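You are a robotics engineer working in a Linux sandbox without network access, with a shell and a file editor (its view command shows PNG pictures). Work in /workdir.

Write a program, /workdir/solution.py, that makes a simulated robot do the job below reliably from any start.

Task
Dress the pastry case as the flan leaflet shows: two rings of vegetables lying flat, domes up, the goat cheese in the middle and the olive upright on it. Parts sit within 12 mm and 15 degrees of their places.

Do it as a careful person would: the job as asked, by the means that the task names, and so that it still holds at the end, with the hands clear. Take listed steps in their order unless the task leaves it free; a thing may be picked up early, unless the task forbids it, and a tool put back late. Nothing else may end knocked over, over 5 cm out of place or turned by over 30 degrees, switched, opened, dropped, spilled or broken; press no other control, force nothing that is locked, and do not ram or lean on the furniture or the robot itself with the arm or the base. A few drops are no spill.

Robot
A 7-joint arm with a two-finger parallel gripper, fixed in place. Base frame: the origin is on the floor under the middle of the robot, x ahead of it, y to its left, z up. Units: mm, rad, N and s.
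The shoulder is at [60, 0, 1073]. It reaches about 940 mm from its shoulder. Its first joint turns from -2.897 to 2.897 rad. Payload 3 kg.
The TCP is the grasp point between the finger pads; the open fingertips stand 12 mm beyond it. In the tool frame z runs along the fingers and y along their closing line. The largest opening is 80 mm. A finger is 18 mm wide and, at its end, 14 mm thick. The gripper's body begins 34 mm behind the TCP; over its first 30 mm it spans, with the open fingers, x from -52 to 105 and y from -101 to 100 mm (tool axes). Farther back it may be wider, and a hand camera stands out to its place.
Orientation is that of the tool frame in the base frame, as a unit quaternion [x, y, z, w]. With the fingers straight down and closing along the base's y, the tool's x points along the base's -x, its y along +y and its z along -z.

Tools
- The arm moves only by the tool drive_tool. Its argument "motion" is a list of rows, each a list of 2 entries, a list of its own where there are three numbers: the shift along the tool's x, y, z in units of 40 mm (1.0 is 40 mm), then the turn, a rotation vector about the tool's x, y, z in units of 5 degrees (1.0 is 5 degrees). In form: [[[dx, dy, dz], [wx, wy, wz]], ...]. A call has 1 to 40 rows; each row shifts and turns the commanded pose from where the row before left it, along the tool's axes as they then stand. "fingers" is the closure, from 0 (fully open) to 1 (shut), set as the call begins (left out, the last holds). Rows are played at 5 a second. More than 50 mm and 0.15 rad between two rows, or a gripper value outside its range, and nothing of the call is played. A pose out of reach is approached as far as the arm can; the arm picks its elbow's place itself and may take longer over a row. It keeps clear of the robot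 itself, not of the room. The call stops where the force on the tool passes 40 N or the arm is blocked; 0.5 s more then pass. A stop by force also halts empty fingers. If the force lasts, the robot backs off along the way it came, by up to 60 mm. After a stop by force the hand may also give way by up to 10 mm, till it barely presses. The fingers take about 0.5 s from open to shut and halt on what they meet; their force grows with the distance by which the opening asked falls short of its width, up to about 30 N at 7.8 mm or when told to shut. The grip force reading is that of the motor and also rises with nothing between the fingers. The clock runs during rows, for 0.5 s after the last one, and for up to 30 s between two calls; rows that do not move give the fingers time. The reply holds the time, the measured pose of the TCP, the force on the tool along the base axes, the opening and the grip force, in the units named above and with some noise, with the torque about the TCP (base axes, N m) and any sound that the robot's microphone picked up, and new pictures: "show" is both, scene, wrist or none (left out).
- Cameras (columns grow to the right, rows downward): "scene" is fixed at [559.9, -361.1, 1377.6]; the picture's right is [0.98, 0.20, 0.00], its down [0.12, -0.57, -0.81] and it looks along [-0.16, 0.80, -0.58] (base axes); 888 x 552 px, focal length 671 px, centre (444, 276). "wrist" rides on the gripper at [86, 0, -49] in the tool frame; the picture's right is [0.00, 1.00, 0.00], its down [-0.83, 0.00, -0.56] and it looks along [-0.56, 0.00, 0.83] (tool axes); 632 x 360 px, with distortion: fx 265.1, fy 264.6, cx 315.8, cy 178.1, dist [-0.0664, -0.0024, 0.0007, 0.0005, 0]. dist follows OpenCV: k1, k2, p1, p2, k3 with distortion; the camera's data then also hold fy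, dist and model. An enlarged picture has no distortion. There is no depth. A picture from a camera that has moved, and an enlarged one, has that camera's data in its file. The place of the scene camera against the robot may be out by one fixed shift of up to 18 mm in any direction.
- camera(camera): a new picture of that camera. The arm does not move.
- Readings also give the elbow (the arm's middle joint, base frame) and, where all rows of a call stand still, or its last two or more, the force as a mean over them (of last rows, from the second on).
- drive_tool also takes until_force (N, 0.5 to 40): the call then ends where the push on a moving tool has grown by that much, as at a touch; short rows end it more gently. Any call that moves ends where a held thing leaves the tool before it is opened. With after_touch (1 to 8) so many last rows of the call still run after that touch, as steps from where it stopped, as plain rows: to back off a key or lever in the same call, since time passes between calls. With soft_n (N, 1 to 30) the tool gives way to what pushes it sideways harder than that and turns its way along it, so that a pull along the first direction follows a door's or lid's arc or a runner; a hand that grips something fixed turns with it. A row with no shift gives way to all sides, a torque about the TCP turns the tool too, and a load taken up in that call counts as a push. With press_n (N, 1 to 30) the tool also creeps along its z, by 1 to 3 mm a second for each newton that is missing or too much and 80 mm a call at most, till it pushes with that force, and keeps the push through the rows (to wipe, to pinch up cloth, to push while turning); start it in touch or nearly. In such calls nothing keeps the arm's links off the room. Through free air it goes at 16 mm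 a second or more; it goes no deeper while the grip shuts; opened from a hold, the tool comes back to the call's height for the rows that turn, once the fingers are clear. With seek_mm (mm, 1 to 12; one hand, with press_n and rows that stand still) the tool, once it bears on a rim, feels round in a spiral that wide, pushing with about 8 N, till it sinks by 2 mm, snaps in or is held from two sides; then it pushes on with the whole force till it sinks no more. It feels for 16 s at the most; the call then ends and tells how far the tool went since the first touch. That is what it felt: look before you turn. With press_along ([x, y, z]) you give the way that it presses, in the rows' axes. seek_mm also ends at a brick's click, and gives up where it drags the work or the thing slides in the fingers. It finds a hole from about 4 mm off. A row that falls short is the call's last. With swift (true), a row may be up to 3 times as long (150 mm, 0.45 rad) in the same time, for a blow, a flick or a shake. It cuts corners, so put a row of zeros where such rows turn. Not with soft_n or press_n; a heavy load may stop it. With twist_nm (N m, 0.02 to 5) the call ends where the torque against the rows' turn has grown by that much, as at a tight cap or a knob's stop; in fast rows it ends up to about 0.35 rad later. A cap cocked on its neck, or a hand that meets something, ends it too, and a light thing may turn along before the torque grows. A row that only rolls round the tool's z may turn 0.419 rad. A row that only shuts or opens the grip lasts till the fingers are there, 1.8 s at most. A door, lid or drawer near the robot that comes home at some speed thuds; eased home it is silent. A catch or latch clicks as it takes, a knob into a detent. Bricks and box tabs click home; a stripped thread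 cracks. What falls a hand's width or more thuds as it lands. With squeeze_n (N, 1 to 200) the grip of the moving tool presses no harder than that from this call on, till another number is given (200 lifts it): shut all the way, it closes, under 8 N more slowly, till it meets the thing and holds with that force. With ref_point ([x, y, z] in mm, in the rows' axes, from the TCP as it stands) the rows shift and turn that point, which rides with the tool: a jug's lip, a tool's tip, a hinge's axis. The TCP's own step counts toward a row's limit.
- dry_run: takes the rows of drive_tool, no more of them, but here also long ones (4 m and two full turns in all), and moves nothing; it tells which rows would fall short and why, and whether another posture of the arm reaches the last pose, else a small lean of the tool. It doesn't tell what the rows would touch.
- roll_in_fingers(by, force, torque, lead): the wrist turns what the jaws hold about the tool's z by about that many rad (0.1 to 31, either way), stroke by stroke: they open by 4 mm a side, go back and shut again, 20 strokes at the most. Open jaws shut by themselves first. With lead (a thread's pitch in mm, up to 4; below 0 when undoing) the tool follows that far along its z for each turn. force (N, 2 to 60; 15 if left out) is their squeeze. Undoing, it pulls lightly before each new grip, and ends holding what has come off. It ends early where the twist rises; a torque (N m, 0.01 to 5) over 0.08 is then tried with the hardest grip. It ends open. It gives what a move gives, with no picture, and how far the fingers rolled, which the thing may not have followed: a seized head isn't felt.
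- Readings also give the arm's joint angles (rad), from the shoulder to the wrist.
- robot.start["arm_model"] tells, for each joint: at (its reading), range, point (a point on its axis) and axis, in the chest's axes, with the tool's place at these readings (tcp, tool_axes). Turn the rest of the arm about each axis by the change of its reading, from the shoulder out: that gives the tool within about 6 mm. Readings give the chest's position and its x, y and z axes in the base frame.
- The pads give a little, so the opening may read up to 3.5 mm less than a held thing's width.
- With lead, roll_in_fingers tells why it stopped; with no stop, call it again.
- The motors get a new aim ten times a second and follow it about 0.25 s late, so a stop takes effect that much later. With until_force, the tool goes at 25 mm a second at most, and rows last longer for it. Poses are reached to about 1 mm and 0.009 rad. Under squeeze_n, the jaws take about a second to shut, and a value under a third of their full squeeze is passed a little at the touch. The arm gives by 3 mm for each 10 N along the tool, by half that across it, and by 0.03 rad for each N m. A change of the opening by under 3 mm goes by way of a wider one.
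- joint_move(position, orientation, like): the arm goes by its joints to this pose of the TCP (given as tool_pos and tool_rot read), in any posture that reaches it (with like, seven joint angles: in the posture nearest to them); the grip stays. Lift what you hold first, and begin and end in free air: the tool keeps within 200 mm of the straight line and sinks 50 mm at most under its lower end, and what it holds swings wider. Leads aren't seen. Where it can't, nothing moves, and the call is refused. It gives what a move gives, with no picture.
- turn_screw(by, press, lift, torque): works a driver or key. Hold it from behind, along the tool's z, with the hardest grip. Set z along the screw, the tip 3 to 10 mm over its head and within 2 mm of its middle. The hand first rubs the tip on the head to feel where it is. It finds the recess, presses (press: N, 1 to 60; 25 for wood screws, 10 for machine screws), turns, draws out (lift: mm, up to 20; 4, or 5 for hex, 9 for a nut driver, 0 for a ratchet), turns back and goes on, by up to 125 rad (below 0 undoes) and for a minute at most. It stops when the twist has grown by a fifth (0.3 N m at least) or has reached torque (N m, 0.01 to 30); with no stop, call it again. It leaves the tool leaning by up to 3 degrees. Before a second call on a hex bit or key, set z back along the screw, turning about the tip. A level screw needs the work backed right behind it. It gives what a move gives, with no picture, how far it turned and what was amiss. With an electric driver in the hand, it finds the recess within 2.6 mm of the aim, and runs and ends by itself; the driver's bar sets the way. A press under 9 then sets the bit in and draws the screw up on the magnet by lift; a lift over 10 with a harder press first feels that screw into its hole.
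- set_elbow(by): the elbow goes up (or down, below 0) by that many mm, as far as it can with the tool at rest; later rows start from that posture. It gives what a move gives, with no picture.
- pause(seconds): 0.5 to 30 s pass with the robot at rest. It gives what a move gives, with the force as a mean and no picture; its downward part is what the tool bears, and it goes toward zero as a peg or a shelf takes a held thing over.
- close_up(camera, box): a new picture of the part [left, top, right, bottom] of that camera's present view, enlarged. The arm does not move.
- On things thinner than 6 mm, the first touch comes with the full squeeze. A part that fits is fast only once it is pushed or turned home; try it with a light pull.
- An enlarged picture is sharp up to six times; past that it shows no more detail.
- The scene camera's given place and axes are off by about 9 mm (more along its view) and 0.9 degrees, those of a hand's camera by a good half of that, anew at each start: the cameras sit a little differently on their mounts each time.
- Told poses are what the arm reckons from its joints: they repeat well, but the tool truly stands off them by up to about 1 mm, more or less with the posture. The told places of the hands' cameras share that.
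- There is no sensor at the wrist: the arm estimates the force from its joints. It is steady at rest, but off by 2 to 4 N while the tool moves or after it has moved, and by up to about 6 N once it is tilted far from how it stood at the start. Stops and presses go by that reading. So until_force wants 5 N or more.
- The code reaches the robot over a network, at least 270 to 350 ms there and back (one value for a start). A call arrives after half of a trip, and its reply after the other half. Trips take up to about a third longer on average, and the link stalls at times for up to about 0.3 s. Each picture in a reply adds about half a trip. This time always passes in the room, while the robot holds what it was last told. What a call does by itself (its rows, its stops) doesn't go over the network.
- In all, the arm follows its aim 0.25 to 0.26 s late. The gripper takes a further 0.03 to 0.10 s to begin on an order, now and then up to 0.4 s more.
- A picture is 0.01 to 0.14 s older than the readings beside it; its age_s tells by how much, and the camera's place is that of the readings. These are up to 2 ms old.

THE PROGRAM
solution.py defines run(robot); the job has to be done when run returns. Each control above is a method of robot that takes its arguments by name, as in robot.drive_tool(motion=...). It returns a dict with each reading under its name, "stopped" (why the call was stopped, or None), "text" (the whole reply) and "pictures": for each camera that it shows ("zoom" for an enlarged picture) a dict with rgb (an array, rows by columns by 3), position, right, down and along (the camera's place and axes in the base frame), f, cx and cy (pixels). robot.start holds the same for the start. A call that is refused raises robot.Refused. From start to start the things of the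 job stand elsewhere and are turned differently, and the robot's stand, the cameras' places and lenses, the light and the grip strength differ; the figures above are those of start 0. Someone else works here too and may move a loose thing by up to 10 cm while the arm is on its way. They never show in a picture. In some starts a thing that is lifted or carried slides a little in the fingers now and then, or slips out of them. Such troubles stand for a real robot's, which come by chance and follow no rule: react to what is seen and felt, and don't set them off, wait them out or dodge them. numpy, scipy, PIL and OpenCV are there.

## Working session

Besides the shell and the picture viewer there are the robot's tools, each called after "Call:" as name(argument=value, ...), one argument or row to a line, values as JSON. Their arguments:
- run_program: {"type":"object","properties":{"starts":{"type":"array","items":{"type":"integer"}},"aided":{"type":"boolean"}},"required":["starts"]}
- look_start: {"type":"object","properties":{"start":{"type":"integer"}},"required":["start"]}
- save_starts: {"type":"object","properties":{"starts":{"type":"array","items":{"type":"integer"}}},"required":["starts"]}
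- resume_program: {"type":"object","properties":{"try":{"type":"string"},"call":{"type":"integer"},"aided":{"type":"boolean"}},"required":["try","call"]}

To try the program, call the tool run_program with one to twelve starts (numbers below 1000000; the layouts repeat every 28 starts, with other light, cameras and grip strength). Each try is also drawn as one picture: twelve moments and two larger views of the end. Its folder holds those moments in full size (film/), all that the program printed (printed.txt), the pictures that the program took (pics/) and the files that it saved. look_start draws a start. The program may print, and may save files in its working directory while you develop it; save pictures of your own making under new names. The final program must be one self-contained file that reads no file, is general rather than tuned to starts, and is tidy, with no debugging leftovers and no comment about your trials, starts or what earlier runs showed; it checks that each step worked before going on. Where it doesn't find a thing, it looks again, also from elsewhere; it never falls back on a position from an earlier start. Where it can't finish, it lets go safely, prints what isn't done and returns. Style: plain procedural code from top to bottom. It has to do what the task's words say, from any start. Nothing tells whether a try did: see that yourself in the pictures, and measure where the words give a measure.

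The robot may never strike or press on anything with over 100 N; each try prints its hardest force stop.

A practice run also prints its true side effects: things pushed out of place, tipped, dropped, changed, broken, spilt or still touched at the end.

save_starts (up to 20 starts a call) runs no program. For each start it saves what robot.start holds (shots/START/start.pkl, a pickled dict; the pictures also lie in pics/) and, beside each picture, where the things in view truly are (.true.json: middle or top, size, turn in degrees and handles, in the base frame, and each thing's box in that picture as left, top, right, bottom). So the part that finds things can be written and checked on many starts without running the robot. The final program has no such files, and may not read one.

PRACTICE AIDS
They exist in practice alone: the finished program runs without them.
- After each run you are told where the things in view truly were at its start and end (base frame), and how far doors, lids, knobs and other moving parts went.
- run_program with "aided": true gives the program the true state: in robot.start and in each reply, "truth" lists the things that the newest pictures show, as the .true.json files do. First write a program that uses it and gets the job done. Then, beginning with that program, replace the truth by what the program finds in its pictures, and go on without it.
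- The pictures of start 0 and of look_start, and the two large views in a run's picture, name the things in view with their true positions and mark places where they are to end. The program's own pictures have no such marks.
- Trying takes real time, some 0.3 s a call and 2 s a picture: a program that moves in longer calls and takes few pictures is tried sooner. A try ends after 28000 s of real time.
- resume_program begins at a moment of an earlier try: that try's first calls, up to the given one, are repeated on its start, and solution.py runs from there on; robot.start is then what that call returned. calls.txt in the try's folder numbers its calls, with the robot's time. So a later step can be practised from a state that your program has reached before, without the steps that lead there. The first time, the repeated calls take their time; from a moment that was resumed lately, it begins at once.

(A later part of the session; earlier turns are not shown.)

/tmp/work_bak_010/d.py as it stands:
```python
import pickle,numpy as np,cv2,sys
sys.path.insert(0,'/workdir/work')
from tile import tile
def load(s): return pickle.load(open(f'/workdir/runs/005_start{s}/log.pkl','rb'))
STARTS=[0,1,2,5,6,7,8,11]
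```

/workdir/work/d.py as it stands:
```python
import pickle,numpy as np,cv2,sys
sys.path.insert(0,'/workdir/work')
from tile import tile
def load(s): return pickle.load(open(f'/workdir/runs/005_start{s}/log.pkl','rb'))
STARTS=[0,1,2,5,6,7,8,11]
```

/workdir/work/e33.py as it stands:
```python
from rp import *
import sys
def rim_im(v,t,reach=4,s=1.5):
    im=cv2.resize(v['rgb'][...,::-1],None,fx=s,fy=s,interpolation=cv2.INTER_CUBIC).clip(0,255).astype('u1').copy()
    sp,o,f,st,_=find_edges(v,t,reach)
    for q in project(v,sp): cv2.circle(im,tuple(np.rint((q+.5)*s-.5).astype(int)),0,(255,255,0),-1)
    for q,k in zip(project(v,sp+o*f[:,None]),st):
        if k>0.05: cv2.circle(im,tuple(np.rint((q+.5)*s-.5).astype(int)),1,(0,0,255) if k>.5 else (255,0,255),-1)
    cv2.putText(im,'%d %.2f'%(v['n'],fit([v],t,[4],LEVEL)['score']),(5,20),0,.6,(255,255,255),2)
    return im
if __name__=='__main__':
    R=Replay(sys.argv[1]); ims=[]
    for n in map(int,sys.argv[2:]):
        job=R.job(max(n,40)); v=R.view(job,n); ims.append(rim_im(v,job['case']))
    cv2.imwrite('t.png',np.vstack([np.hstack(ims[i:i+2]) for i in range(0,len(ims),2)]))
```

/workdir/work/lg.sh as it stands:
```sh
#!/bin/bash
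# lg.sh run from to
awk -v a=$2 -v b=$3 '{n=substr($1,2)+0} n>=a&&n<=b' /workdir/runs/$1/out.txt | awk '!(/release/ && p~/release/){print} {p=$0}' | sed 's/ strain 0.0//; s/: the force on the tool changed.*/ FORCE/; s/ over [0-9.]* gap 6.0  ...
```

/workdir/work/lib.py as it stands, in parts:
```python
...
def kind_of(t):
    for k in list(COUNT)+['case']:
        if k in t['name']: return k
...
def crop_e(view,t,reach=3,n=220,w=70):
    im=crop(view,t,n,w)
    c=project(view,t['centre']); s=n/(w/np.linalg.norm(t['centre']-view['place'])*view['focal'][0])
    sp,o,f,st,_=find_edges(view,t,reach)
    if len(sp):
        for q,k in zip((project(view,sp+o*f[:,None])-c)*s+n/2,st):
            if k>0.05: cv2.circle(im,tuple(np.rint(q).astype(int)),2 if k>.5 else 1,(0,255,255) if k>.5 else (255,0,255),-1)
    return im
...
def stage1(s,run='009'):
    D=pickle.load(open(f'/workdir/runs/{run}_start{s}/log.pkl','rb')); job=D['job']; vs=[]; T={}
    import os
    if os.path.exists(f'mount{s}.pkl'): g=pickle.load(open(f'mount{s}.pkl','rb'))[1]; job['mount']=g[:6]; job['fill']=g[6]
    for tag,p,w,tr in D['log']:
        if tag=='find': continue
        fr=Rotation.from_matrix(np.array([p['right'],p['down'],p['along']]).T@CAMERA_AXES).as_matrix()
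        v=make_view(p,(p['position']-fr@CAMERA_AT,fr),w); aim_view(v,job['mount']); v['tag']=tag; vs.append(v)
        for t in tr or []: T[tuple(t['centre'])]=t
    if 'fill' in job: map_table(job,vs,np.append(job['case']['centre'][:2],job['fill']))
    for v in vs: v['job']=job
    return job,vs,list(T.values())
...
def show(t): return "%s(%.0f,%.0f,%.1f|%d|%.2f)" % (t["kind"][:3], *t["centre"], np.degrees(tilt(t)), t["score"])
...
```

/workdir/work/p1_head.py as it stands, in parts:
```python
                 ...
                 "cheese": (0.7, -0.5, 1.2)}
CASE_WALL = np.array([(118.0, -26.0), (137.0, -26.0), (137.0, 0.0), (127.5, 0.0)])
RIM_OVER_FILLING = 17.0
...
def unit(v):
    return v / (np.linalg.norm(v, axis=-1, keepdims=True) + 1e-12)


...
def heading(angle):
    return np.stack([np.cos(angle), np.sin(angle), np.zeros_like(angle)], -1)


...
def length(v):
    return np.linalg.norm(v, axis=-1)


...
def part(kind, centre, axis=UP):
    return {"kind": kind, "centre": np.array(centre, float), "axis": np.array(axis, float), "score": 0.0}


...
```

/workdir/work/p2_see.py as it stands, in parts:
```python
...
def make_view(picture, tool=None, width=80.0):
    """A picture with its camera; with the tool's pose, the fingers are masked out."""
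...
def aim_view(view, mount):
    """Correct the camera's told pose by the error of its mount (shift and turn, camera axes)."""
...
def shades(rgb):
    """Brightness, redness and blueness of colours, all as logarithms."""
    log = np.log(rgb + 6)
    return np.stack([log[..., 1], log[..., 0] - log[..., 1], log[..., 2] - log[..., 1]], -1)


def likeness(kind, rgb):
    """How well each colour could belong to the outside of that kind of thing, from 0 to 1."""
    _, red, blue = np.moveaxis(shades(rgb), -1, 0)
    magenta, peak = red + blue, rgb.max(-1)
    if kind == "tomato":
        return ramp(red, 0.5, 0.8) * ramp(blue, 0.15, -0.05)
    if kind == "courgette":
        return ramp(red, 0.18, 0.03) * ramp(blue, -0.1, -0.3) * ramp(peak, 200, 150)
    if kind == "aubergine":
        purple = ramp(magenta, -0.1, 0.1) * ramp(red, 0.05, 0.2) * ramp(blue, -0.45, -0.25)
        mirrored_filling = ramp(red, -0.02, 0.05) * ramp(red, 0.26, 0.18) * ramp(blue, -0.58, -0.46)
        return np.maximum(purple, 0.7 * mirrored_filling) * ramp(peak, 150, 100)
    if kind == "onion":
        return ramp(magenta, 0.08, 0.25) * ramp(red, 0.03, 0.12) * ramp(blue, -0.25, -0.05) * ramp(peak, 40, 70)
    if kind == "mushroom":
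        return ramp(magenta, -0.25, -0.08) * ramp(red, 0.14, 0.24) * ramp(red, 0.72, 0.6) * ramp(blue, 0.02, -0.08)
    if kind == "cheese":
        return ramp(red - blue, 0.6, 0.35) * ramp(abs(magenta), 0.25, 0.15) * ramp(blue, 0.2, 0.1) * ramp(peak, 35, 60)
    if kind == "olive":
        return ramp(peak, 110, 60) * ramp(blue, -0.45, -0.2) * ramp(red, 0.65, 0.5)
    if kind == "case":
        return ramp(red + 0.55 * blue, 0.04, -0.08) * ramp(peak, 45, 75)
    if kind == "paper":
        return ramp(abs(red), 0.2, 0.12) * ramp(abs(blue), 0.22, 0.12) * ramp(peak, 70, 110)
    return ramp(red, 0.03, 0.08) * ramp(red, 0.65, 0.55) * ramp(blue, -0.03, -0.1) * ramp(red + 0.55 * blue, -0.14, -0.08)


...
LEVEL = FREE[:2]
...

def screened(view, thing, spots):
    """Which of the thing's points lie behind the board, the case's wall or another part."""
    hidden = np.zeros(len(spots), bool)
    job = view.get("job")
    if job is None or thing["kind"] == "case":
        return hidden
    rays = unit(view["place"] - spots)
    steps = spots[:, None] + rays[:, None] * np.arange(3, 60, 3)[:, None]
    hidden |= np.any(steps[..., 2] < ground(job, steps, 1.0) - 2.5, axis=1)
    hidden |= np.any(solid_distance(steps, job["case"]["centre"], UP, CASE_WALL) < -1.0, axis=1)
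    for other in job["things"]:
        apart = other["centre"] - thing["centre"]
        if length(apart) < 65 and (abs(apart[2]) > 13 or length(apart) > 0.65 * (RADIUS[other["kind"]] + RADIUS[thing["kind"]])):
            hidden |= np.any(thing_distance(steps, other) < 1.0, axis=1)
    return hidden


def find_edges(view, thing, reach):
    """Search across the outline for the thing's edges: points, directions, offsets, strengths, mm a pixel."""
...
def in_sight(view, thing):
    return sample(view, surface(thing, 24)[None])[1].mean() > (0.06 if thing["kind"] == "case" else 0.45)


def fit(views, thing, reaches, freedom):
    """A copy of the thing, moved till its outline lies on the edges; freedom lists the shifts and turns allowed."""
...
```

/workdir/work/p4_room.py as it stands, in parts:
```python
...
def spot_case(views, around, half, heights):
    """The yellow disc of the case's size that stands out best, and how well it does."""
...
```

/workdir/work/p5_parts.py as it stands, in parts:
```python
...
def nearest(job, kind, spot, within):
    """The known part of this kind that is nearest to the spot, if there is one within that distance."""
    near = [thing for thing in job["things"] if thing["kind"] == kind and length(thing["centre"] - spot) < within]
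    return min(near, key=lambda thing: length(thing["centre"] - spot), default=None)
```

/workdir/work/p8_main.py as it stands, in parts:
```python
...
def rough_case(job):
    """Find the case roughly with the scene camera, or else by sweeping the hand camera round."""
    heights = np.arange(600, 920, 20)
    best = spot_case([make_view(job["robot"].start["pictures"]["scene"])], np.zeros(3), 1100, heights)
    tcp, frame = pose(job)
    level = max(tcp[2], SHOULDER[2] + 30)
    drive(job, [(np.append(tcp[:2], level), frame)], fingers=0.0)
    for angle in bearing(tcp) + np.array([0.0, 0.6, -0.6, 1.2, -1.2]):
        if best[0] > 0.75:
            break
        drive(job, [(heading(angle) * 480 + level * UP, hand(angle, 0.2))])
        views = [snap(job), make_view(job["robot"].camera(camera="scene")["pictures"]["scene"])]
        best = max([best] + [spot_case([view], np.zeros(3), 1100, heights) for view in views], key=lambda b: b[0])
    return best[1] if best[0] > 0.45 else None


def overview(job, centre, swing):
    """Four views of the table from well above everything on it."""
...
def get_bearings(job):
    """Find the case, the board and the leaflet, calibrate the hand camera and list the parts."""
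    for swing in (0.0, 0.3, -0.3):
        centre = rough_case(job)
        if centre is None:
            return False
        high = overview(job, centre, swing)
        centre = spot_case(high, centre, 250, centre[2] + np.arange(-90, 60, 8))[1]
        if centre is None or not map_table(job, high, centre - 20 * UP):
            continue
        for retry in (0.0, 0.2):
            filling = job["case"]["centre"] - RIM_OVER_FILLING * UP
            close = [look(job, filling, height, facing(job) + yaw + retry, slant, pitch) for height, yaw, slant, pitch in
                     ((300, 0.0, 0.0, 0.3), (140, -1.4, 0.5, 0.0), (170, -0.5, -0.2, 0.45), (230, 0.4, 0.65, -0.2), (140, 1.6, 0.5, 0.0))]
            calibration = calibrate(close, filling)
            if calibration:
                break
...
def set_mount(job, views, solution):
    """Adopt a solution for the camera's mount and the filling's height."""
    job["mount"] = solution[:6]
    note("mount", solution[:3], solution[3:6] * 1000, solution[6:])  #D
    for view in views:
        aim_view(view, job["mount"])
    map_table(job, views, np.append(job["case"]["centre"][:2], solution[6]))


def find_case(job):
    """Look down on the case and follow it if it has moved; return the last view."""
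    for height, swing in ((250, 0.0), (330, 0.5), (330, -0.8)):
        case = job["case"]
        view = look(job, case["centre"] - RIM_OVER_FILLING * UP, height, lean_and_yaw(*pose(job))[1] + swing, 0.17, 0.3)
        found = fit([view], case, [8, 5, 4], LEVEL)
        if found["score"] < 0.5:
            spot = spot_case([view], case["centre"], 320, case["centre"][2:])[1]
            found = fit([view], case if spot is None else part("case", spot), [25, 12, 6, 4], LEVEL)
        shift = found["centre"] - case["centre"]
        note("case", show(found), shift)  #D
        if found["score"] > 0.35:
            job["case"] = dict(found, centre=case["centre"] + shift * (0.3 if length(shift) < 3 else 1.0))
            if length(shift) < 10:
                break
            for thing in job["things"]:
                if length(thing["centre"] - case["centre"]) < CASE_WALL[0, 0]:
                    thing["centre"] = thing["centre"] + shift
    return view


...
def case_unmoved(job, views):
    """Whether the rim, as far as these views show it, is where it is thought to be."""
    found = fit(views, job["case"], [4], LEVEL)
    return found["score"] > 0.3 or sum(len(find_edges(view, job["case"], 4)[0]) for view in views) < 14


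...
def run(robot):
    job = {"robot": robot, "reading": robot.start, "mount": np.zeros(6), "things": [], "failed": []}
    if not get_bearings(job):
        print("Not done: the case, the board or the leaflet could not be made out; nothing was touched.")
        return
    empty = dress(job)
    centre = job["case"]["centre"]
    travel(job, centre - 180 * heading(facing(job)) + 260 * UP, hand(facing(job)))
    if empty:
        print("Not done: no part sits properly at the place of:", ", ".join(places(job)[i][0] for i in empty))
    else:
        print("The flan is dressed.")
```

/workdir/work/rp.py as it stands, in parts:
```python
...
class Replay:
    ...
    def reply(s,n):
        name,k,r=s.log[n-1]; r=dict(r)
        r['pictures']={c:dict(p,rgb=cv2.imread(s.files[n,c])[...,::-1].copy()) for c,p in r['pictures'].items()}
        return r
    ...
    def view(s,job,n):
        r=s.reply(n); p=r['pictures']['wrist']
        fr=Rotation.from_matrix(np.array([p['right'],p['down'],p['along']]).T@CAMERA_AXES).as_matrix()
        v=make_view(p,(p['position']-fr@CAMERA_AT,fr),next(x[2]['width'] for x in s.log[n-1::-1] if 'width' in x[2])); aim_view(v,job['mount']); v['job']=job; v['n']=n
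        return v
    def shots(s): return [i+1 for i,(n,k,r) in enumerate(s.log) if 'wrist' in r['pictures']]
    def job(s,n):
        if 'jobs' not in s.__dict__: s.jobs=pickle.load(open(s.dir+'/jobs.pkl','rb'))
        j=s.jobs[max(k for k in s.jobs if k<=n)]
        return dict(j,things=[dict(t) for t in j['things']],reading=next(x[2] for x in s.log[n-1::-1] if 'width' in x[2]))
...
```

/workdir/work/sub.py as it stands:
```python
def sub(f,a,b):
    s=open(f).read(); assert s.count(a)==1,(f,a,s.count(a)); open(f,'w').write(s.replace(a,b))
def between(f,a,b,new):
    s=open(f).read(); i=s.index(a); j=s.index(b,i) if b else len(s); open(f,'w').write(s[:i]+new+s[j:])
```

View /workdir/work/t.png

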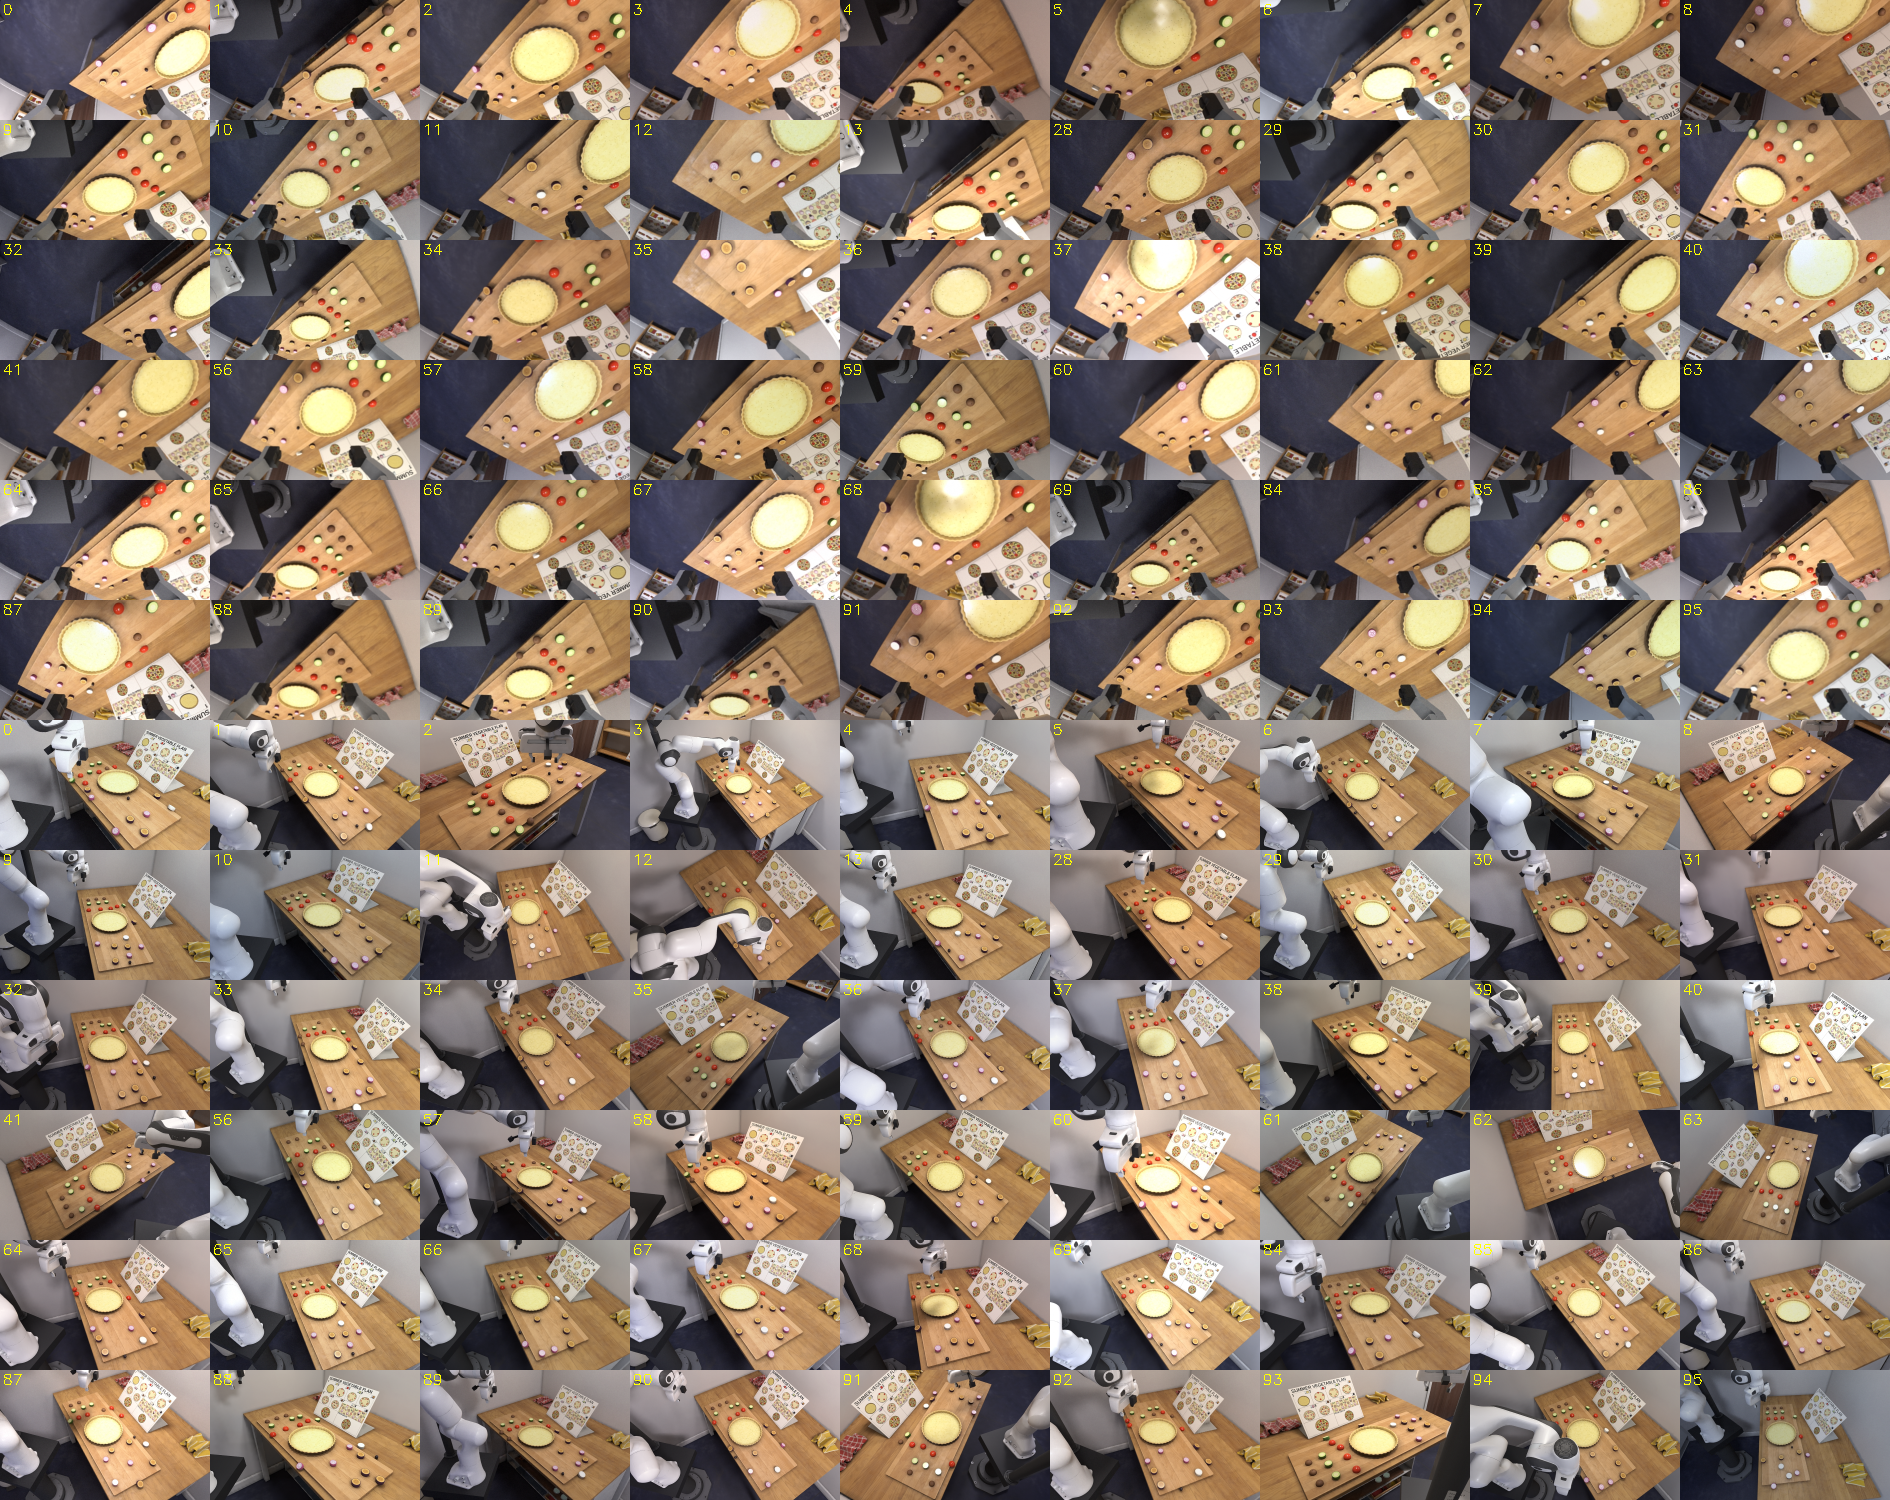

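```bash
cd /workdir/work; python - <<'E'
import json
d=json.load(open('../shots/41/pics/000_wrist.true.json')); print(json.dumps(d)[:700])
E
cat > e36.py <<'E'
from lib import *
import os,json
S=sorted(int(x) for x in os.listdir('../shots'))
rows=[]
for s in S:
    st=pickle.load(open(f'../shots/{s}/start.pkl','rb')); r=[s]
    for c in ('wrist','scene'):
        rgb=cv2.GaussianBlur(st['pictures'][c]['rgb'].astype('f4'),(0,0),1); sh=shades(rgb); g,red,blue=np.moveaxis(sh,-1,0)
        wood=(red-blue>0.5)&(red>0.12)&(red<0.55)&(blue<-0.2)&(rgb.max(-1)>90)&(rgb.max(-1)<245)
        w=np.median(sh[wood],0)
        pap=(abs(red)<.25)&(abs(blue)<.18)&(red-blue<0.3)&(g>w[0]+0.1)&(rgb.max(-1)<245)
        p=np.median(sh[pap],0) if pap.sum()>300 else np.full(3,np.nan)
        r+=[*w,w[1]+.55*w[2],*p[1:]]
    rows.append(r)
rows=np.array(rows); 
for r in rows[np.argsort(rows[:,4])][::2]: print('%3d'%r[0],r[1:7],r[7:])
for o in (1,7):
    m=~np.isnan(rows[:,o+4]); k=rows[m,o+3]; 
    print('k',k.mean(),k.std(),k.min(),k.max()); 
    for j,n in ((4,'red'),(5,'blue')):
        A=np.c_[rows[m,o:o+3],np.ones(m.sum())]; y=rows[m,o+j]; x=np.linalg.lstsq(A,y,rcond=None)[0]; print(n,y.mean(),y.std(),y.min(),y.max(),x,(A@x-y).std())
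E
python e36.py
```

```text
{"time_s": 0.0, "things": [{"name": "pastry case", "centre": [438.0, 453.0, 775.0], "size": [272.0, 272.0, 26.0], "yaw": -45.0, "tilt": 0, "foot_top_z": [762.0, 788.0], "box": [391, -54, 608, 172]}, {"name": "tomato half", "centre": [185.0, 479.0, 772.0], "size": [40.0, 40.0, 21.0], "yaw": 52.0, "tilt": 0, "foot_top_z": [762.0, 783.0]}, {"name": "courgette round", "centre": [153.0, 574.0, 770.0], "size": [38.0, 38.0, 17.0], "yaw": 93.0, "tilt": 0, "foot_top_z": [762.0, 779.0]}, {"name": "aubergine round", "centre": [747.0, 194.0, 770.0], "size": [40.0, 40.0, 17.0], "yaw": -120.0, "tilt": 0, "foot_top_z": [762.0, 779.0], "box": [296, 230, 316, 250]}, {"name": "tomato half", "centre": [230.0, 
 94 [ 4.94  0.19 -0.35 -0.   -0.01  0.01] [ 4.81  0.28 -0.42  0.05  0.03 -0.02]
 33 [ 5.05  0.23 -0.4   0.01  0.03 -0.03] [ 5.02  0.25 -0.4   0.03  0.03 -0.03]
 39 [ 5.01  0.24 -0.41  0.02  0.04 -0.08] [ 4.96  0.26 -0.42  0.03  0.05 -0.05]
  6 [ 5.15  0.21 -0.35  0.02  0.01 -0.03] [ 4.93  0.25 -0.41  0.03  0.03 -0.02]
 10 [ 4.91  0.23 -0.37  0.02  0.01 -0.01] [ 4.81  0.21 -0.35  0.02 -0.02  0.03]
 12 [ 5.03  0.23 -0.37  0.02  0.01 -0.02] [ 4.76  0.31 -0.42  0.07  0.07 -0.02]
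 95 [ 4.99  0.22 -0.34  0.03 -0.    0.  ] [ 4.65  0.21 -0.34  0.03 -0.02  0.05]
 69 [ 4.93  0.24 -0.38  0.03  0.04 -0.01] [ 5.11  0.23 -0.36  0.03  0.01  0.02]
 11 [ 5.01  0.23 -0.35  0.04  0.03 -0.04] [ 4.87  0.29 -0.42  0.06  0.07 -0.05]
 88 [ 4.98  0.29 -0.45  0.04  0.09 -0.08] [ 4.99  0.26 -0.42  0.03  0.05 -0.05]
 13 [ 5.11  0.26 -0.4   0.04  0.03 -0.02] [ 4.96  0.25 -0.39  0.03  0.03 -0.01]
 86 [ 5.08  0.27 -0.4   0.05  0.07 -0.01] [ 4.88  0.25 -0.39  0.04  0.03 -0.01]
 35 [ 5.13  0.25 -0.37  0.05  0.03 -0.  ] [ 4.69  0.26 -0.37  0.06  0.03  0.  ]
 30 [ 5.    0.26 -0.39  0.05  0.06 -0.07] [ 4.77  0.27 -0.38  0.06  0.04  0.01]
 61 [ 5.04  0.26 -0.37  0.05  0.06 -0.06] [ 4.77  0.23 -0.39  0.01  0.   -0.01]
  2 [ 5.05  0.27 -0.39  0.05  0.06 -0.07] [ 4.85  0.29 -0.39  0.08  0.07 -0.05]
 65 [ 5.02  0.29 -0.42  0.06  0.1  -0.05] [ 5.02  0.24 -0.4   0.02  0.03 -0.01]
  0 [ 5.15  0.25 -0.35  0.06  0.05  0.02] [ 5.06  0.23 -0.38  0.02  0.01 -0.  ]
 60 [ 5.12  0.27 -0.38  0.06  0.08 -0.05] [ 5.08  0.3  -0.44  0.06  0.07 -0.05]
 64 [ 5.17  0.25 -0.34  0.06  0.03  0.01] [ 4.98  0.29 -0.4   0.08  0.08 -0.03]
 62 [ 4.96  0.28 -0.39  0.06  0.08 -0.06] [ 4.84  0.28 -0.39  0.07  0.07 -0.04]
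 31 [ 4.96  0.27 -0.38  0.07  0.06 -0.03] [ 4.89  0.31 -0.39  0.1   0.09 -0.01]
 57 [ 5.    0.25 -0.33  0.07  0.04  0.01] [ 4.89  0.27 -0.38  0.06  0.05 -0.  ]
 28 [ 4.91  0.28 -0.38  0.07  0.08 -0.06] [ 4.91  0.31 -0.43  0.07  0.08 -0.05]
  3 [ 5.06  0.29 -0.38  0.08  0.09 -0.06] [ 5.06  0.27 -0.41  0.04  0.05 -0.03]
 91 [ 4.92  0.29 -0.38  0.08  0.1  -0.07] [ 4.89  0.28 -0.38  0.07  0.07 -0.04]
  8 [ 4.73  0.3  -0.39  0.09  0.11 -0.07] [ 4.88  0.31 -0.42  0.08  0.09 -0.06]
k 0.04860923632427498 0.022818442598737013 -0.0038775205612182617 0.09901104867458344
red 0.05085898770226373 0.029564312462670484 -0.009245157241821289 0.14406728744506836 [-0.    1.07 -0.09 -0.24] 0.00935622498371573
blue -0.038219866929230864 0.03101414054053842 -0.12364888191223145 0.01811075210571289 [-0.   -0.27  0.7   0.3 ] 0.019709237172054073
k 0.047729820013046265 0.023303494677330856 0.002928614616394043 0.09578043222427368
red 0.042504557856807006 0.029162128775156948 -0.02216339111328125 0.10018181800842285 [ 0.04  1.01 -0.03 -0.41] 0.005672433665356913
blue -0.018757965829637315 0.026413471062796495 -0.07256126403808594 0.05489206314086914 [-0.02 -0.16  0.83  0.46] 0.011502659199880343
```

```bash
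cd /workdir/work; python - <<'E'
from sub import *
sub('p1_head.py','CASE_WALL = np','# The redness and blueness of the table\'s wood, by which each camera\'s colour cast is evened out.\nWOOD = np.array([0.255, -0.38])\nCASE_WALL = np')
sub('p2_see.py','def likeness(kind, rgb):','''def balance(views):
    """Even out the colour cast of these views from one camera; return the gains that do it."""
    rgb = np.concatenate([view["rgb"][::3, ::3].reshape(-1, 3) for view in views])
    _, red, blue = shades(rgb).T
    wood = (red - blue > 0.45) & (red > 0.12) & (red < 0.55) & (blue < -0.2) & (abs(rgb.max(-1) - 165) < 80)
    cast = np.median([red[wood], blue[wood]], axis=1) - WOOD if wood.mean() > 0.05 else np.zeros(2)
    gains = np.exp(-np.insert(np.clip(cast, -0.12, 0.12), 1, 0.0)).astype(np.float32)
    for view in views:
        view["rgb"] *= gains
    return gains


def likeness(kind, rgb):''')
sub('p6_arm.py','''    aim_view(view, job["mount"])
    if "leaflet"''','''    view["rgb"] *= job["gains"]
    aim_view(view, job["mount"])
    if "leaflet"''')
sub('p8_main.py','''    best = spot_case([make_view(job["robot"].start["pictures"]["scene"])], np.zeros(3), 1100, heights)
''','''
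    def search(view):
        balance([view])
        return spot_case([view], np.zeros(3), 1100, heights)

    best = search(make_view(job["robot"].start["pictures"]["scene"]))
''')
sub('p8_main.py','''        best = max([best] + [spot_case([view], np.zeros(3), 1100, heights) for view in views], key=lambda b: b[0])''','''        best = max(best, *map(search, views), key=lambda found: found[0])''')
sub('p8_main.py','''        high = overview(job, centre, swing)
''','''        high = overview(job, centre, swing)
        job["gains"] = job["gains"] * balance(high)
''')
sub('p8_main.py','''"mount": np.zeros(6), "things"''','''"mount": np.zeros(6), "gains": np.ones(3), "things"''')
sub('rp.py',"aim_view(v,job['mount']); v['job']=job; v['n']=n","aim_view(v,job['mount']); v['job']=job; v['n']=n; v['rgb']*=s.gains()")
sub('rp.py',"    def shots(s)","    def gains(s):\n        if 'g' not in s.__dict__: s.g=balance([make_view(s.reply(n)['pictures']['wrist']) for n in s.shots()[:4]])\n        return s.g\n    def shots(s)")
sub('lib.py',"    if 'fill' in job: map_table","    g=balance(vs[:4])\n    for v in vs[4:]: v['rgb']*=g\n    if 'fill' in job: map_table")
E
python e34.py; cat e19.py; nproc
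```

```text
009_0 fill [ 5.52  0.   -0.26] rim-fill [ 0.12 -0.13] wood-fill [ 0.21 -0.11] paper-fill [0.03 0.23] k -0.09 0.01
009_3 fill [ 5.5  -0.01 -0.21] rim-fill [ 0.11 -0.16] wood-fill [ 0.23 -0.13] paper-fill [0.04 0.18] k -0.10 0.03
009_4 fill [ 5.42  0.02 -0.29] rim-fill [ 0.12 -0.11] wood-fill [ 0.2  -0.09] paper-fill [0.03 0.24] k -0.08 0.02
009_6 fill [ 5.56  0.03 -0.2 ] rim-fill [ 0.08 -0.19] wood-fill [ 0.18 -0.15] paper-fill [0.   0.17] k -0.09 0.02
009_8 fill [ 5.28  0.06 -0.38] rim-fill [ 0.1  -0.04] wood-fill [ 0.16 -0.01] paper-fill [-0.01  0.33] k -0.07 0.02
009_9 fill [ 5.48  0.04 -0.29] rim-fill [ 0.1  -0.11] wood-fill [ 0.19 -0.07] paper-fill [0.01 0.25] k -0.08 0.03
009_10 fill [ 5.49  0.06 -0.31] rim-fill [ 0.09 -0.08] wood-fill [ 0.16 -0.04] paper-fill [-0.01  0.27] k -0.07 0.03
009_12 fill [ 5.38  0.01 -0.28] rim-fill [ 0.12 -0.11] wood-fill [ 0.2  -0.09] paper-fill [0.02 0.25] k -0.08 0.02
009_13 fill [ 5.56 -0.01 -0.28] rim-fill [ 0.14 -0.11] wood-fill [ 0.23 -0.07] paper-fill [0.04 0.26] k -0.08 0.02
012_0 fill [ 5.56 -0.01 -0.23] rim-fill [ 0.13 -0.15] wood-fill [ 0.24 -0.12] paper-fill [0.04 0.19] k -0.09 0.04
012_1 fill [ 5.52  0.01 -0.19] rim-fill [ 0.11 -0.19] wood-fill [ 0.22 -0.14] paper-fill [0.03 0.14] k -0.09 0.04
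012_2 fill [ 5.45  0.04 -0.33] rim-fill [ 0.12 -0.07] wood-fill [ 0.2  -0.02] paper-fill [0.  0.3] k -0.07 0.05
012_3 fill [ 5.53 -0.02 -0.13] rim-fill [ 0.11 -0.24] wood-fill [ 0.24 -0.19] paper-fill [0.04 0.1 ] k -0.11 0.05
012_4 fill [ 5.42  0.01 -0.25] rim-fill [ 0.13 -0.15] wood-fill [ 0.23 -0.1 ] paper-fill [0.04 0.2 ] k -0.08 0.04
012_5 fill [ 5.41  0.05 -0.36] rim-fill [ 0.11 -0.05] wood-fill [0.18 0.02] paper-fill [-0.    0.31] k -0.07 0.04
012_7 fill [ 5.37  0.04 -0.32] rim-fill [ 0.12 -0.08] wood-fill [ 0.19 -0.03] paper-fill [0.01 0.28] k -0.07 0.04
012_9 fill [ 5.56  0.   -0.22] rim-fill [ 0.13 -0.17] wood-fill [ 0.22 -0.11] paper-fill [0.04 0.18] k -0.08 0.04
011_1 fill [ 5.52  0.01 -0.19] rim-fill [ 0.11 -0.19] wood-fill [ 0.22 -0.14] paper-fill [0.03 0.14] k -0.08 0.05
011_6 fill [ 5.56  0.03 -0.1 ] rim-fill [ 0.06 -0.28] wood-fill [ 0.19 -0.22] paper-fill [0.   0.07] k -0.11 0.04
011_8 fill [ 5.35  0.05 -0.36] rim-fill [ 0.11 -0.06] wood-fill [0.19 0.  ] paper-fill [0.   0.32] k -0.07 0.04
# full stock on the nine recorded surveys against truth
from rp import *
import sys
for s in S1[int(sys.argv[1])::2]:
    job,vs,T=stage1(s); t0=time.process_time()
    take_full_stock(job,[v for v in vs if v['tag']!='high'][-9:])
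    pickle.dump(job['things'],open(f'things{s}.pkl','wb'))
    err=[]
    for t in T:
        k=kind_of(t)
        if k in(None,'case'): continue
        n=nearest(job,k,np.array(t['centre']),15); err.append(99 if n is None else length(n['centre']-t['centre']))
    print(s,len(job['things']),'cpu %.0f'%(time.process_time()-t0),'err max %.1f mean %.1f'%(max(err),np.mean(err)),' '.join('%s %.2f-%.2f'%(k[:3],min(x),max(x)) for k in COUNT for x in [[t['score'] for t in job['things'] if t['kind']==k] or [0]]), [int(np.degrees(tilt(t))) for t in job['things'] if tilt(t)>.01])
2
```

```bash
cd /workdir/work; export OMP_NUM_THREADS=1; (python e19.py 0 > o1.txt 2>&1 &  python e19.py 1 > o2.txt 2>&1; wait); cat o1.txt o2.txt
cat > e37.py <<'E'
from rp import *
import sys
rng=np.random.default_rng(0)
for run in ['012_start%d'%s for s in (0,1,2,3,4,5,7,9)]+['011_start6','011_start8']:
    R=Replay(run); near=[];far=[];falsn=[];falsf=[];bad=[]
    for n in R.shots():
        if n<38: continue
        job=R.job(max(n,40)); v=R.view(job,n); c=job['case']
        cnt=len(find_edges(v,c,4)[0])
        if cnt<14: continue
        sc=fit([v],c,[4],LEVEL)['score']
        m=dict(c,centre=c['centre']+rng.uniform(20,100)*heading(rng.uniform(0,6.28)))
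        fs=fit([v],m,[4],LEVEL)['score']
        (far if cnt>100 else near).append(sc); (falsf if cnt>100 else falsn).append(fs)
        if sc<0.33: bad.append((n,cnt,round(sc,2)))
    p=lambda x:np.percentile(x,[0,5,50,95,100])
    print(run,'far',p(far),'near',p(near),'false',p(falsf)[2:],p(falsn)[2:],bad[:8],len(bad))
E
python e37.py
```

```text
0 20 cpu 8 err max 2.8 mean 2.3 tom 0.91-0.98 cou 0.92-0.95 aub 0.83-0.91 oni 0.73-0.87 mus 0.91-0.98 che 0.73-0.73 oli 0.83-0.83 [29, 30, 30]
4 20 cpu 9 err max 1.6 mean 1.2 tom 0.93-0.97 cou 0.85-0.91 aub 0.76-0.81 oni 0.83-0.90 mus 0.95-0.97 che 0.81-0.81 oli 0.84-0.84 [33]
8 20 cpu 8 err max 1.6 mean 0.9 tom 0.89-0.94 cou 0.93-0.95 aub 0.83-0.96 oni 0.82-0.88 mus 0.78-0.96 che 0.86-0.86 oli 0.86-0.86 [25, 25, 17, 26]
10 20 cpu 8 err max 2.1 mean 1.7 tom 0.92-0.97 cou 0.87-0.95 aub 0.84-0.89 oni 0.82-0.87 mus 0.93-0.98 che 0.76-0.76 oli 0.84-0.84 [28, 19, 24]
13 20 cpu 10 err max 1.4 mean 1.1 tom 0.87-0.97 cou 0.93-0.94 aub 0.80-0.90 oni 0.86-0.90 mus 0.95-0.99 che 0.80-0.80 oli 0.91-0.91 [34]
3 20 cpu 10 err max 2.1 mean 1.6 tom 0.88-0.99 cou 0.90-0.91 aub 0.74-0.86 oni 0.86-0.91 mus 0.95-0.97 che 0.85-0.85 oli 0.83-0.83 [25, 30, 21]
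6 20 cpu 9 err max 1.4 mean 0.7 tom 0.93-0.96 cou 0.91-0.93 aub 0.81-0.87 oni 0.75-0.81 mus 0.94-0.97 che 0.78-0.78 oli 0.93-0.93 [89, 26, 17, 21, 24]
9 20 cpu 7 err max 1.8 mean 1.3 tom 0.93-0.98 cou 0.81-0.90 aub 0.78-0.85 oni 0.86-0.90 mus 0.97-0.98 che 0.83-0.83 oli 0.93-0.93 [18, 24]
12 20 cpu 7 err max 7.2 mean 2.0 tom 0.88-0.97 cou 0.90-0.93 aub 0.80-0.91 oni 0.83-0.87 mus 0.77-0.98 che 0.82-0.82 oli 0.93-0.93 [22, 3]
012_start0 far [0.55 0.79 0.89 0.91 0.92] near [0.49 0.57 0.79 0.92 0.95] false [0.13 0.3  0.4 ] [0.14 0.38 0.45] [] 0
012_start1 far [0.53 0.66 0.87 0.92 0.93] near [0.   0.47 0.82 0.92 0.95] false [0.15 0.26 0.3 ] [0.12 0.3  0.48] [(381, 72, np.float64(0.0))] 1
012_start2 far [0.65 0.79 0.9  0.92 0.93] near [0.41 0.54 0.8  0.91 0.96] false [0.15 0.25 0.34] [0.15 0.38 0.51] [] 0
012_start3 far [0.64 0.79 0.89 0.93 0.94] near [0.01 0.52 0.81 0.9  0.95] false [0.15 0.29 0.31] [0.12 0.35 0.61] [(253, 73, np.float64(0.01))] 1
012_start4 far [0.42 0.7  0.77 0.9  0.93] near [0.42 0.47 0.75 0.89 0.93] false [0.12 0.26 0.36] [0.12 0.31 0.44] [] 0
012_start5 far [0.49 0.74 0.89 0.93 0.93] near [0.43 0.49 0.82 0.92 0.96] false [0.13 0.28 0.36] [0.14 0.35 0.47] [] 0
012_start7 far [0.75 0.77 0.86 0.92 0.93] near [0.47 0.56 0.79 0.88 0.91] false [0.15 0.27 0.37] [0.11 0.41 0.57] [] 0
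012_start9 far [0.77 0.78 0.86 0.9  0.92] near [0.36 0.53 0.82 0.91 0.94] false [0.15 0.32 0.34] [0.13 0.3  0.4 ] [] 0
011_start6 far [0.51 0.67 0.86 0.91 0.92] near [0.38 0.53 0.83 0.93 0.94] false [0.18 0.32 0.48] [0.16 0.44 0.69] [] 0
011_start8 far [0.77 0.78 0.86 0.92 0.93] near [0.47 0.51 0.8  0.91 0.95] false [0.16 0.27 0.33] [0.14 0.36 0.58] [] 0
```

```bash
cd /workdir/work; cat > e38.py <<'E'
from e33 import *
ims=[]
for run,n in (('012_start1',381),('012_start3',253)):
    R=Replay(run); job=R.job(n); ims.append(rim_im(R.view(job,n),job['case'],4,1))
cv2.imwrite('t.png',np.hstack(ims))
job,vs,T=stage1(12); th=pickle.load(open('things12.pkl','rb'))
for t in T:
    k=kind_of(t)
    if k in (None,'case'): continue
    job['things']=th; n=nearest(job,k,np.array(t['centre']),15)
    if length(n['centre']-t['centre'])>3: print(t,show(n)); bad=n
V=[v for v in vs if v['tag']!='high'][-9:]
cv2.imwrite('t2.png',np.hstack([crop_e(v,bad) for v in V if in_sight(v,bad)]))
E
rm -f t.png t2.png; python e38.py; ./lg.sh 012_start1 375 390; ./lg.sh 012_start3 247 260
```

```text
{'name': 'tomato half', 'centre': [128.0, 442.0, 768.0], 'size': [40.0, 40.0, 21.0], 'yaw': -150.0, 'tilt': 26, 'foot_top_z': [748.0, 788.0]} tom(132,445,773.3|3|0.88)
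[375] grip che(731,198,767.8|31|0.83) cost -6.2 yaw 133 lean 32
[379] shut 38.7 6.2 [-0.3, 0.3, 1.9]
[381] held 0.16 -> 0.39 [-0.   0.  12.2] [0.1 0.  0.3] turn 4
[381] release cost -8.8 gap 2.4 room 3.0 miss 2.0 lift 0.0 flat -4 slant 0 yaw 100 lean 4
[382] drive 12 [-1.4 -0.1  1.5] None
[383] held 0.31 -> 0.54 [ 0.   0.  12.5] [ 0.9  0.  -0.1] turn -5
[383] release cost -8.9 gap 2.6 room 3.0 miss 2.8 lift 0.0 flat 2 slant 0 yaw 100 lean 2
[385] held 0.59 -> 0.61 [ 0.9  0.  12.4] [ 0.5 -0.  -0.4] turn 0
[386] down [-0.4 -0.2  0.1] [-2.2, 1.7, 1.9] 38.7
[247] grip aub(748,64,767.5|26|0.78) cost -6.3 yaw 129 lean 26
[251] shut 38.6 4.6 [-0.8, -2.1, -1.0]
[253] held 0.56 -> 0.70 [-0.  -0.  11.6] [0.9 0.  0.5] turn 3
[253] release cost -5.5 gap 1.9 room 3.0 miss 5.7 lift 0.0 flat 0 slant 0 yaw 145 lean 0
[255] held 0.61 -> 0.72 [-0.  -0.  11.6] [ 1.5 -0.  -0.3] turn 2
[256] down [-0.2 -0.4  0.9] [1.7, -0.8, -0.8] 38.6
```

View /workdir/work/t.png

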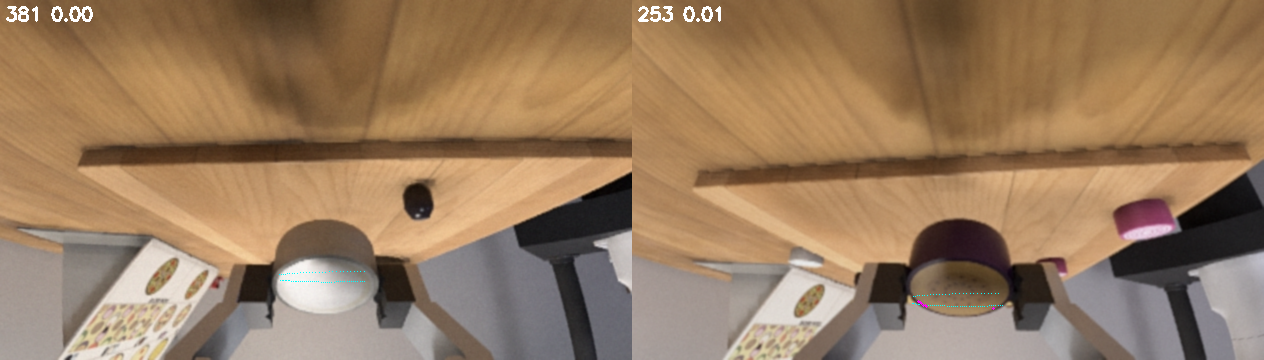

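View /workdir/work/t2.png

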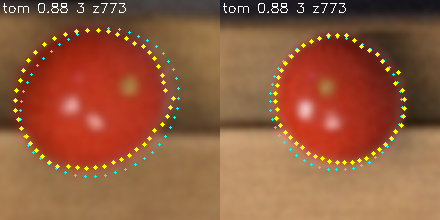

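```bash
cd /workdir/work; python - <<'E'
from sub import *
between('p2_see.py','def screened(view','    steps = spots[:, None]','''def screened(view, thing, spots):
    """Which of the thing's points lie behind the board, the case's wall or another part."""
    hidden = np.zeros(len(spots), bool)
    job = view.get("job")
    if job is None:
        return hidden
    rays = unit(view["place"] - spots)
    if thing["kind"] == "case":
        tcp, frame = view["tool"]
        return (view["width"] < 60) & (length(np.cross(rays, tcp + 10 * frame[:, 2] - spots)) < 22)
''')
sub('p8_main.py','''    return found["score"] > 0.3 or sum''','''    return found["score"] > 0.38 or sum''')
sub('p8_main.py','''        if found["score"] < 0.5:
            spot = spot_case([view], case["centre"], 320, case["centre"][2:])[1]
            found = fit([view], case if spot is None else part("case", spot), [25, 12, 6, 4], LEVEL)
''','''        if found["score"] < 0.7:
            spot = spot_case([view], case["centre"], 320, case["centre"][2:])[1]
            moved = fit([view], case if spot is None else part("case", spot), [25, 12, 6, 4], LEVEL)
            found = moved if moved["score"] > found["score"] + 0.1 else found
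''')
sub('p8_main.py','''        if found["score"] > 0.35:
            job["case"]''','''        if found["score"] > 0.5:
            job["case"]''')
E
./lg.sh 012_start5 262 372 160 | grep -v '] case\|] grip'
```

```text
[267] shut 33.1 4.9 [-0.5, -0.3, -0.2]
[269] held 0.47 -> 0.93 [-0.9  0.  11. ] [ 3.7  0.  -2.2] turn -2
[269] release cost -12.2 gap 5.0 room 3.0 miss 0.0 lift 0.0 flat 2 slant 0 yaw 185 lean 2
[271] held 0.92 -> 0.83 [2.8 0.  8.8] [ 0.9 -0.  -0.5] turn -0
[272] down [ 0.6 -0.7  1.1] [0.5, -0.6, 3.4] 33.1
[279] in case 2 | 20
[279] === place 13 onion try 0 clock 547.7
[287] shut 33.5 4.2 [1.9, 0.2, 2.7]
[289] held 0.46 -> 0.93 [-0.2  0.  12.5] [ 3.5  0.  -2.3] turn -2
[289] release cost -11.9 gap 5.0 room 3.0 miss 0.0 lift 0.0 flat 2 slant 0 yaw 0 lean 2
[291] held 0.75 -> 0.75 [ 3.3  0.  10.2] [ 0.8  0.  -0.5] turn -0
[292] drive 7 [ 0.4 -0.2  1.2] stopped in row 7 FORCE
[292] down [ 0.4 -0.2  1.2] [-0.7, -0.9, 2.4] 33.5
[297] in case 1 | 20
[297] === place 14 onion try 0 clock 586.4
[305] shut 33.5 4.5 [1.5, -1.1, 2.0]
[307] held 0.58 -> 0.89 [-0.1  0.  12.8] [ 2.9  0.  -2.8] turn -2
[307] release cost -11.0 gap 5.0 room 3.0 miss 2.8 lift 0.0 flat 2 slant 0 yaw 70 lean 2
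[309] held 0.77 -> 0.74 [ 2.7  0.  10. ] [ 0.6 -0.  -0.4] turn -0
[310] drive 7 [ 0.8 -0.5  1.6] stopped in row 7 FORCE
[310] down [ 0.8 -0.5  1.6] [2.6, -0.8, 1.3] 33.5
[315] in case 1 | 20
[315] === place 15 mushroom try 0 clock 623.9
[323] shut 32.0 3.3 [-0.3, -1.3, 2.4]
[325] held 0.71 -> 0.92 [-0.6 -0.   6.3] [ 0.9 -0.  -0.9] turn -4
[325] release cost -10.0 gap 2.8 room 3.0 miss 0.0 lift 0.0 flat 8 slant 0 yaw -10 lean 8
[327] held 0.74 -> 0.89 [-0.6 -0.   6.3] [ 1.2 -0.  -1. ] turn -5
[328] down [-0.6  0.3  0. ] [0.9, 1.3, 1.4] 32.0
[335] in case 2 | 20
[335] === place 16 mushroom try 0 clock 663.4
[343] shut 31.7 3.7 [-1.3, -1.6, 2.1]
[345] held 0.72 -> 0.88 [-0.1  0.   5.9] [ 0.9 -0.  -1.1] turn 2
[345] release cost -7.7 gap 2.0 room 2.5 miss 0.0 lift 0.0 flat 8 slant 0 yaw 105 lean 8
[347] held 0.75 -> 0.87 [-0.1  0.   5.9] [ 0.9  0.  -1.1] turn 2
[348] down [ 0.3 -0.2  0.2] [1.6, -0.1, 3.1] 31.7
[353] in case 1 | 20
[353] === place 16 mushroom try 1 clock 704.6
[361] shut 32.0 3.2 [0.1, -0.3, 3.0]
[363] held 0.89 -> 0.92 [-0.1  0.   5.2] [ 1.  -0.  -0.8] turn 2
[363] release cost -8.0 gap 2.1 room 2.4 miss 0.0 lift 0.0 flat -0 slant 0 yaw 105 lean 0
[364] drive 10 [1.2 1.1 2.1] None
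[365] held 0.74 -> 0.80 [-0.1  0.   5.2] [ 1.2  0.  -0.9] turn 3
[366] down [-0.5  0.6 -0.1] [0.9, -0.3, 2.2] 32.0
[371] in case 1 | 20
[371] === place 17 mushroom try 0 clock 741.0
```

```bash
cd /workdir/work; cat > e39.py <<'E'
import re,sys,numpy as np
np.set_printoptions(precision=1,suppress=True,linewidth=200)
D={}
for run in sys.argv[1:]:
    first=False
    for l in open(f'/workdir/runs/{run}/out.txt'):
        if '=== place' in l: k=l.split()[4]
        if '] shut' in l: first=True
        m=re.search(r'held (\S+) -> (\S+) \[(.*)\] \[(.*)\] turn (\S+)',l)
        if m and first:
            first=False; d=[float(x) for x in m.group(4).split()]
            D.setdefault(k,[]).append((d[0],d[2],float(m.group(5)),float(m.group(1))*100,float(m.group(2))*100))
for k,x in D.items():
    x=np.array(x); print(k,len(x),'median',np.median(x,0),'std',x.std(0),'min',x.min(0),'max',x.max(0))
E
python e39.py 012_start{0,1,2,3,4,5,7,9}; cat e23.py
```

```text
tomato 33 median [-0.2  0.3 -2.  57.  69. ] std [ 0.9  0.8  5.4 12.  11.4] min [ -1.6  -1.1 -16.   30.   55. ] max [ 2.2  2.4  7.  82.  90. ]
courgette 32 median [ 1.3 -1.1  1.  70.  76.5] std [ 0.8  0.8  0.9 13.5  8.5] min [-0.4 -3.7 -2.  23.  59. ] max [ 2.9  1.2  2.  84.  89. ]
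aubergine 33 median [ 1. -1.  0. 61. 71.] std [ 0.9  0.8  1.  10.   9.1] min [-1.3 -4.  -4.  19.  53. ] max [ 2.5  0.6  3.  75.  88. ]
onion 28 median [ 2.3 -1.9 -2.  56.  81. ] std [1.2 1.2 1.5 8.6 9.6] min [-1.2 -3.3 -2.  38.  51. ] max [ 3.7  3.1  6.  69.  93. ]
mushroom 27 median [-0.2 -0.7 -2.  71.  88. ] std [ 0.9  0.8  3.5 16.5  8.9] min [-1.8 -1.2 -9.  28.  62. ] max [ 1.3  1.4  3.  89.  96. ]
cheese 8 median [-0.1  0.3  0.5 49.  59.5] std [ 0.7  0.9  1.9 15.5 10.2] min [-0.6 -1.6 -2.  16.  39. ] max [ 1.2  1.4  4.  65.  75. ]
olive 9 median [ 0.3 -0.4  0.  43.  41. ] std [0.4 0.4 0.  8.3 9.2] min [-0.3 -0.7  0.  29.  38. ] max [ 1.   0.3  0.  51.  66. ]
# in-hand fits of run 010
from rp import *
import re,sys,lib
R=Replay('010_start6'); job=pickle.load(open('job010.pkl','rb')); job['things']=[]
L=open(R.dir+'/out.txt').read().split('\n'); ims=[]
for i,l in enumerate(L):
    if '] grip' in l: g=l
    if '] shut' in l: first=True
    if '] held' in l:
        n=int(l[1:l.index(']')]); k=[k for k in COUNT if k[:3]==g.split()[2][:3]][0]
        v=R.view(job,n); tcp,fr=v['tool']
        if first:
            c=np.array(re.search(r'\[([^\]]*)\] \[',l[l.index('held'):]).group(1).split(),float); first=False
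            tl=int(g.split('|')[1])
            ax=UP@fr if tl<10 else None
            if ax is None: ax=np.array([0,0,-1.])
            held=dict(part(k,c,unit(ax*[1,0,1])),span=40)
        lib.VERBOSE=True; print(n,k[:3],tl,end=' '); s=measure_held(job,v,held); lib.VERBOSE=False
        if k in('tomato','cheese','mushroom') and len(ims)<18: ims.append(crop_e(v,dict(s,centre=tcp+fr@s['centre'],axis=fr@s['axis']),2,200,60))
tile(ims,6,'t.png')
```

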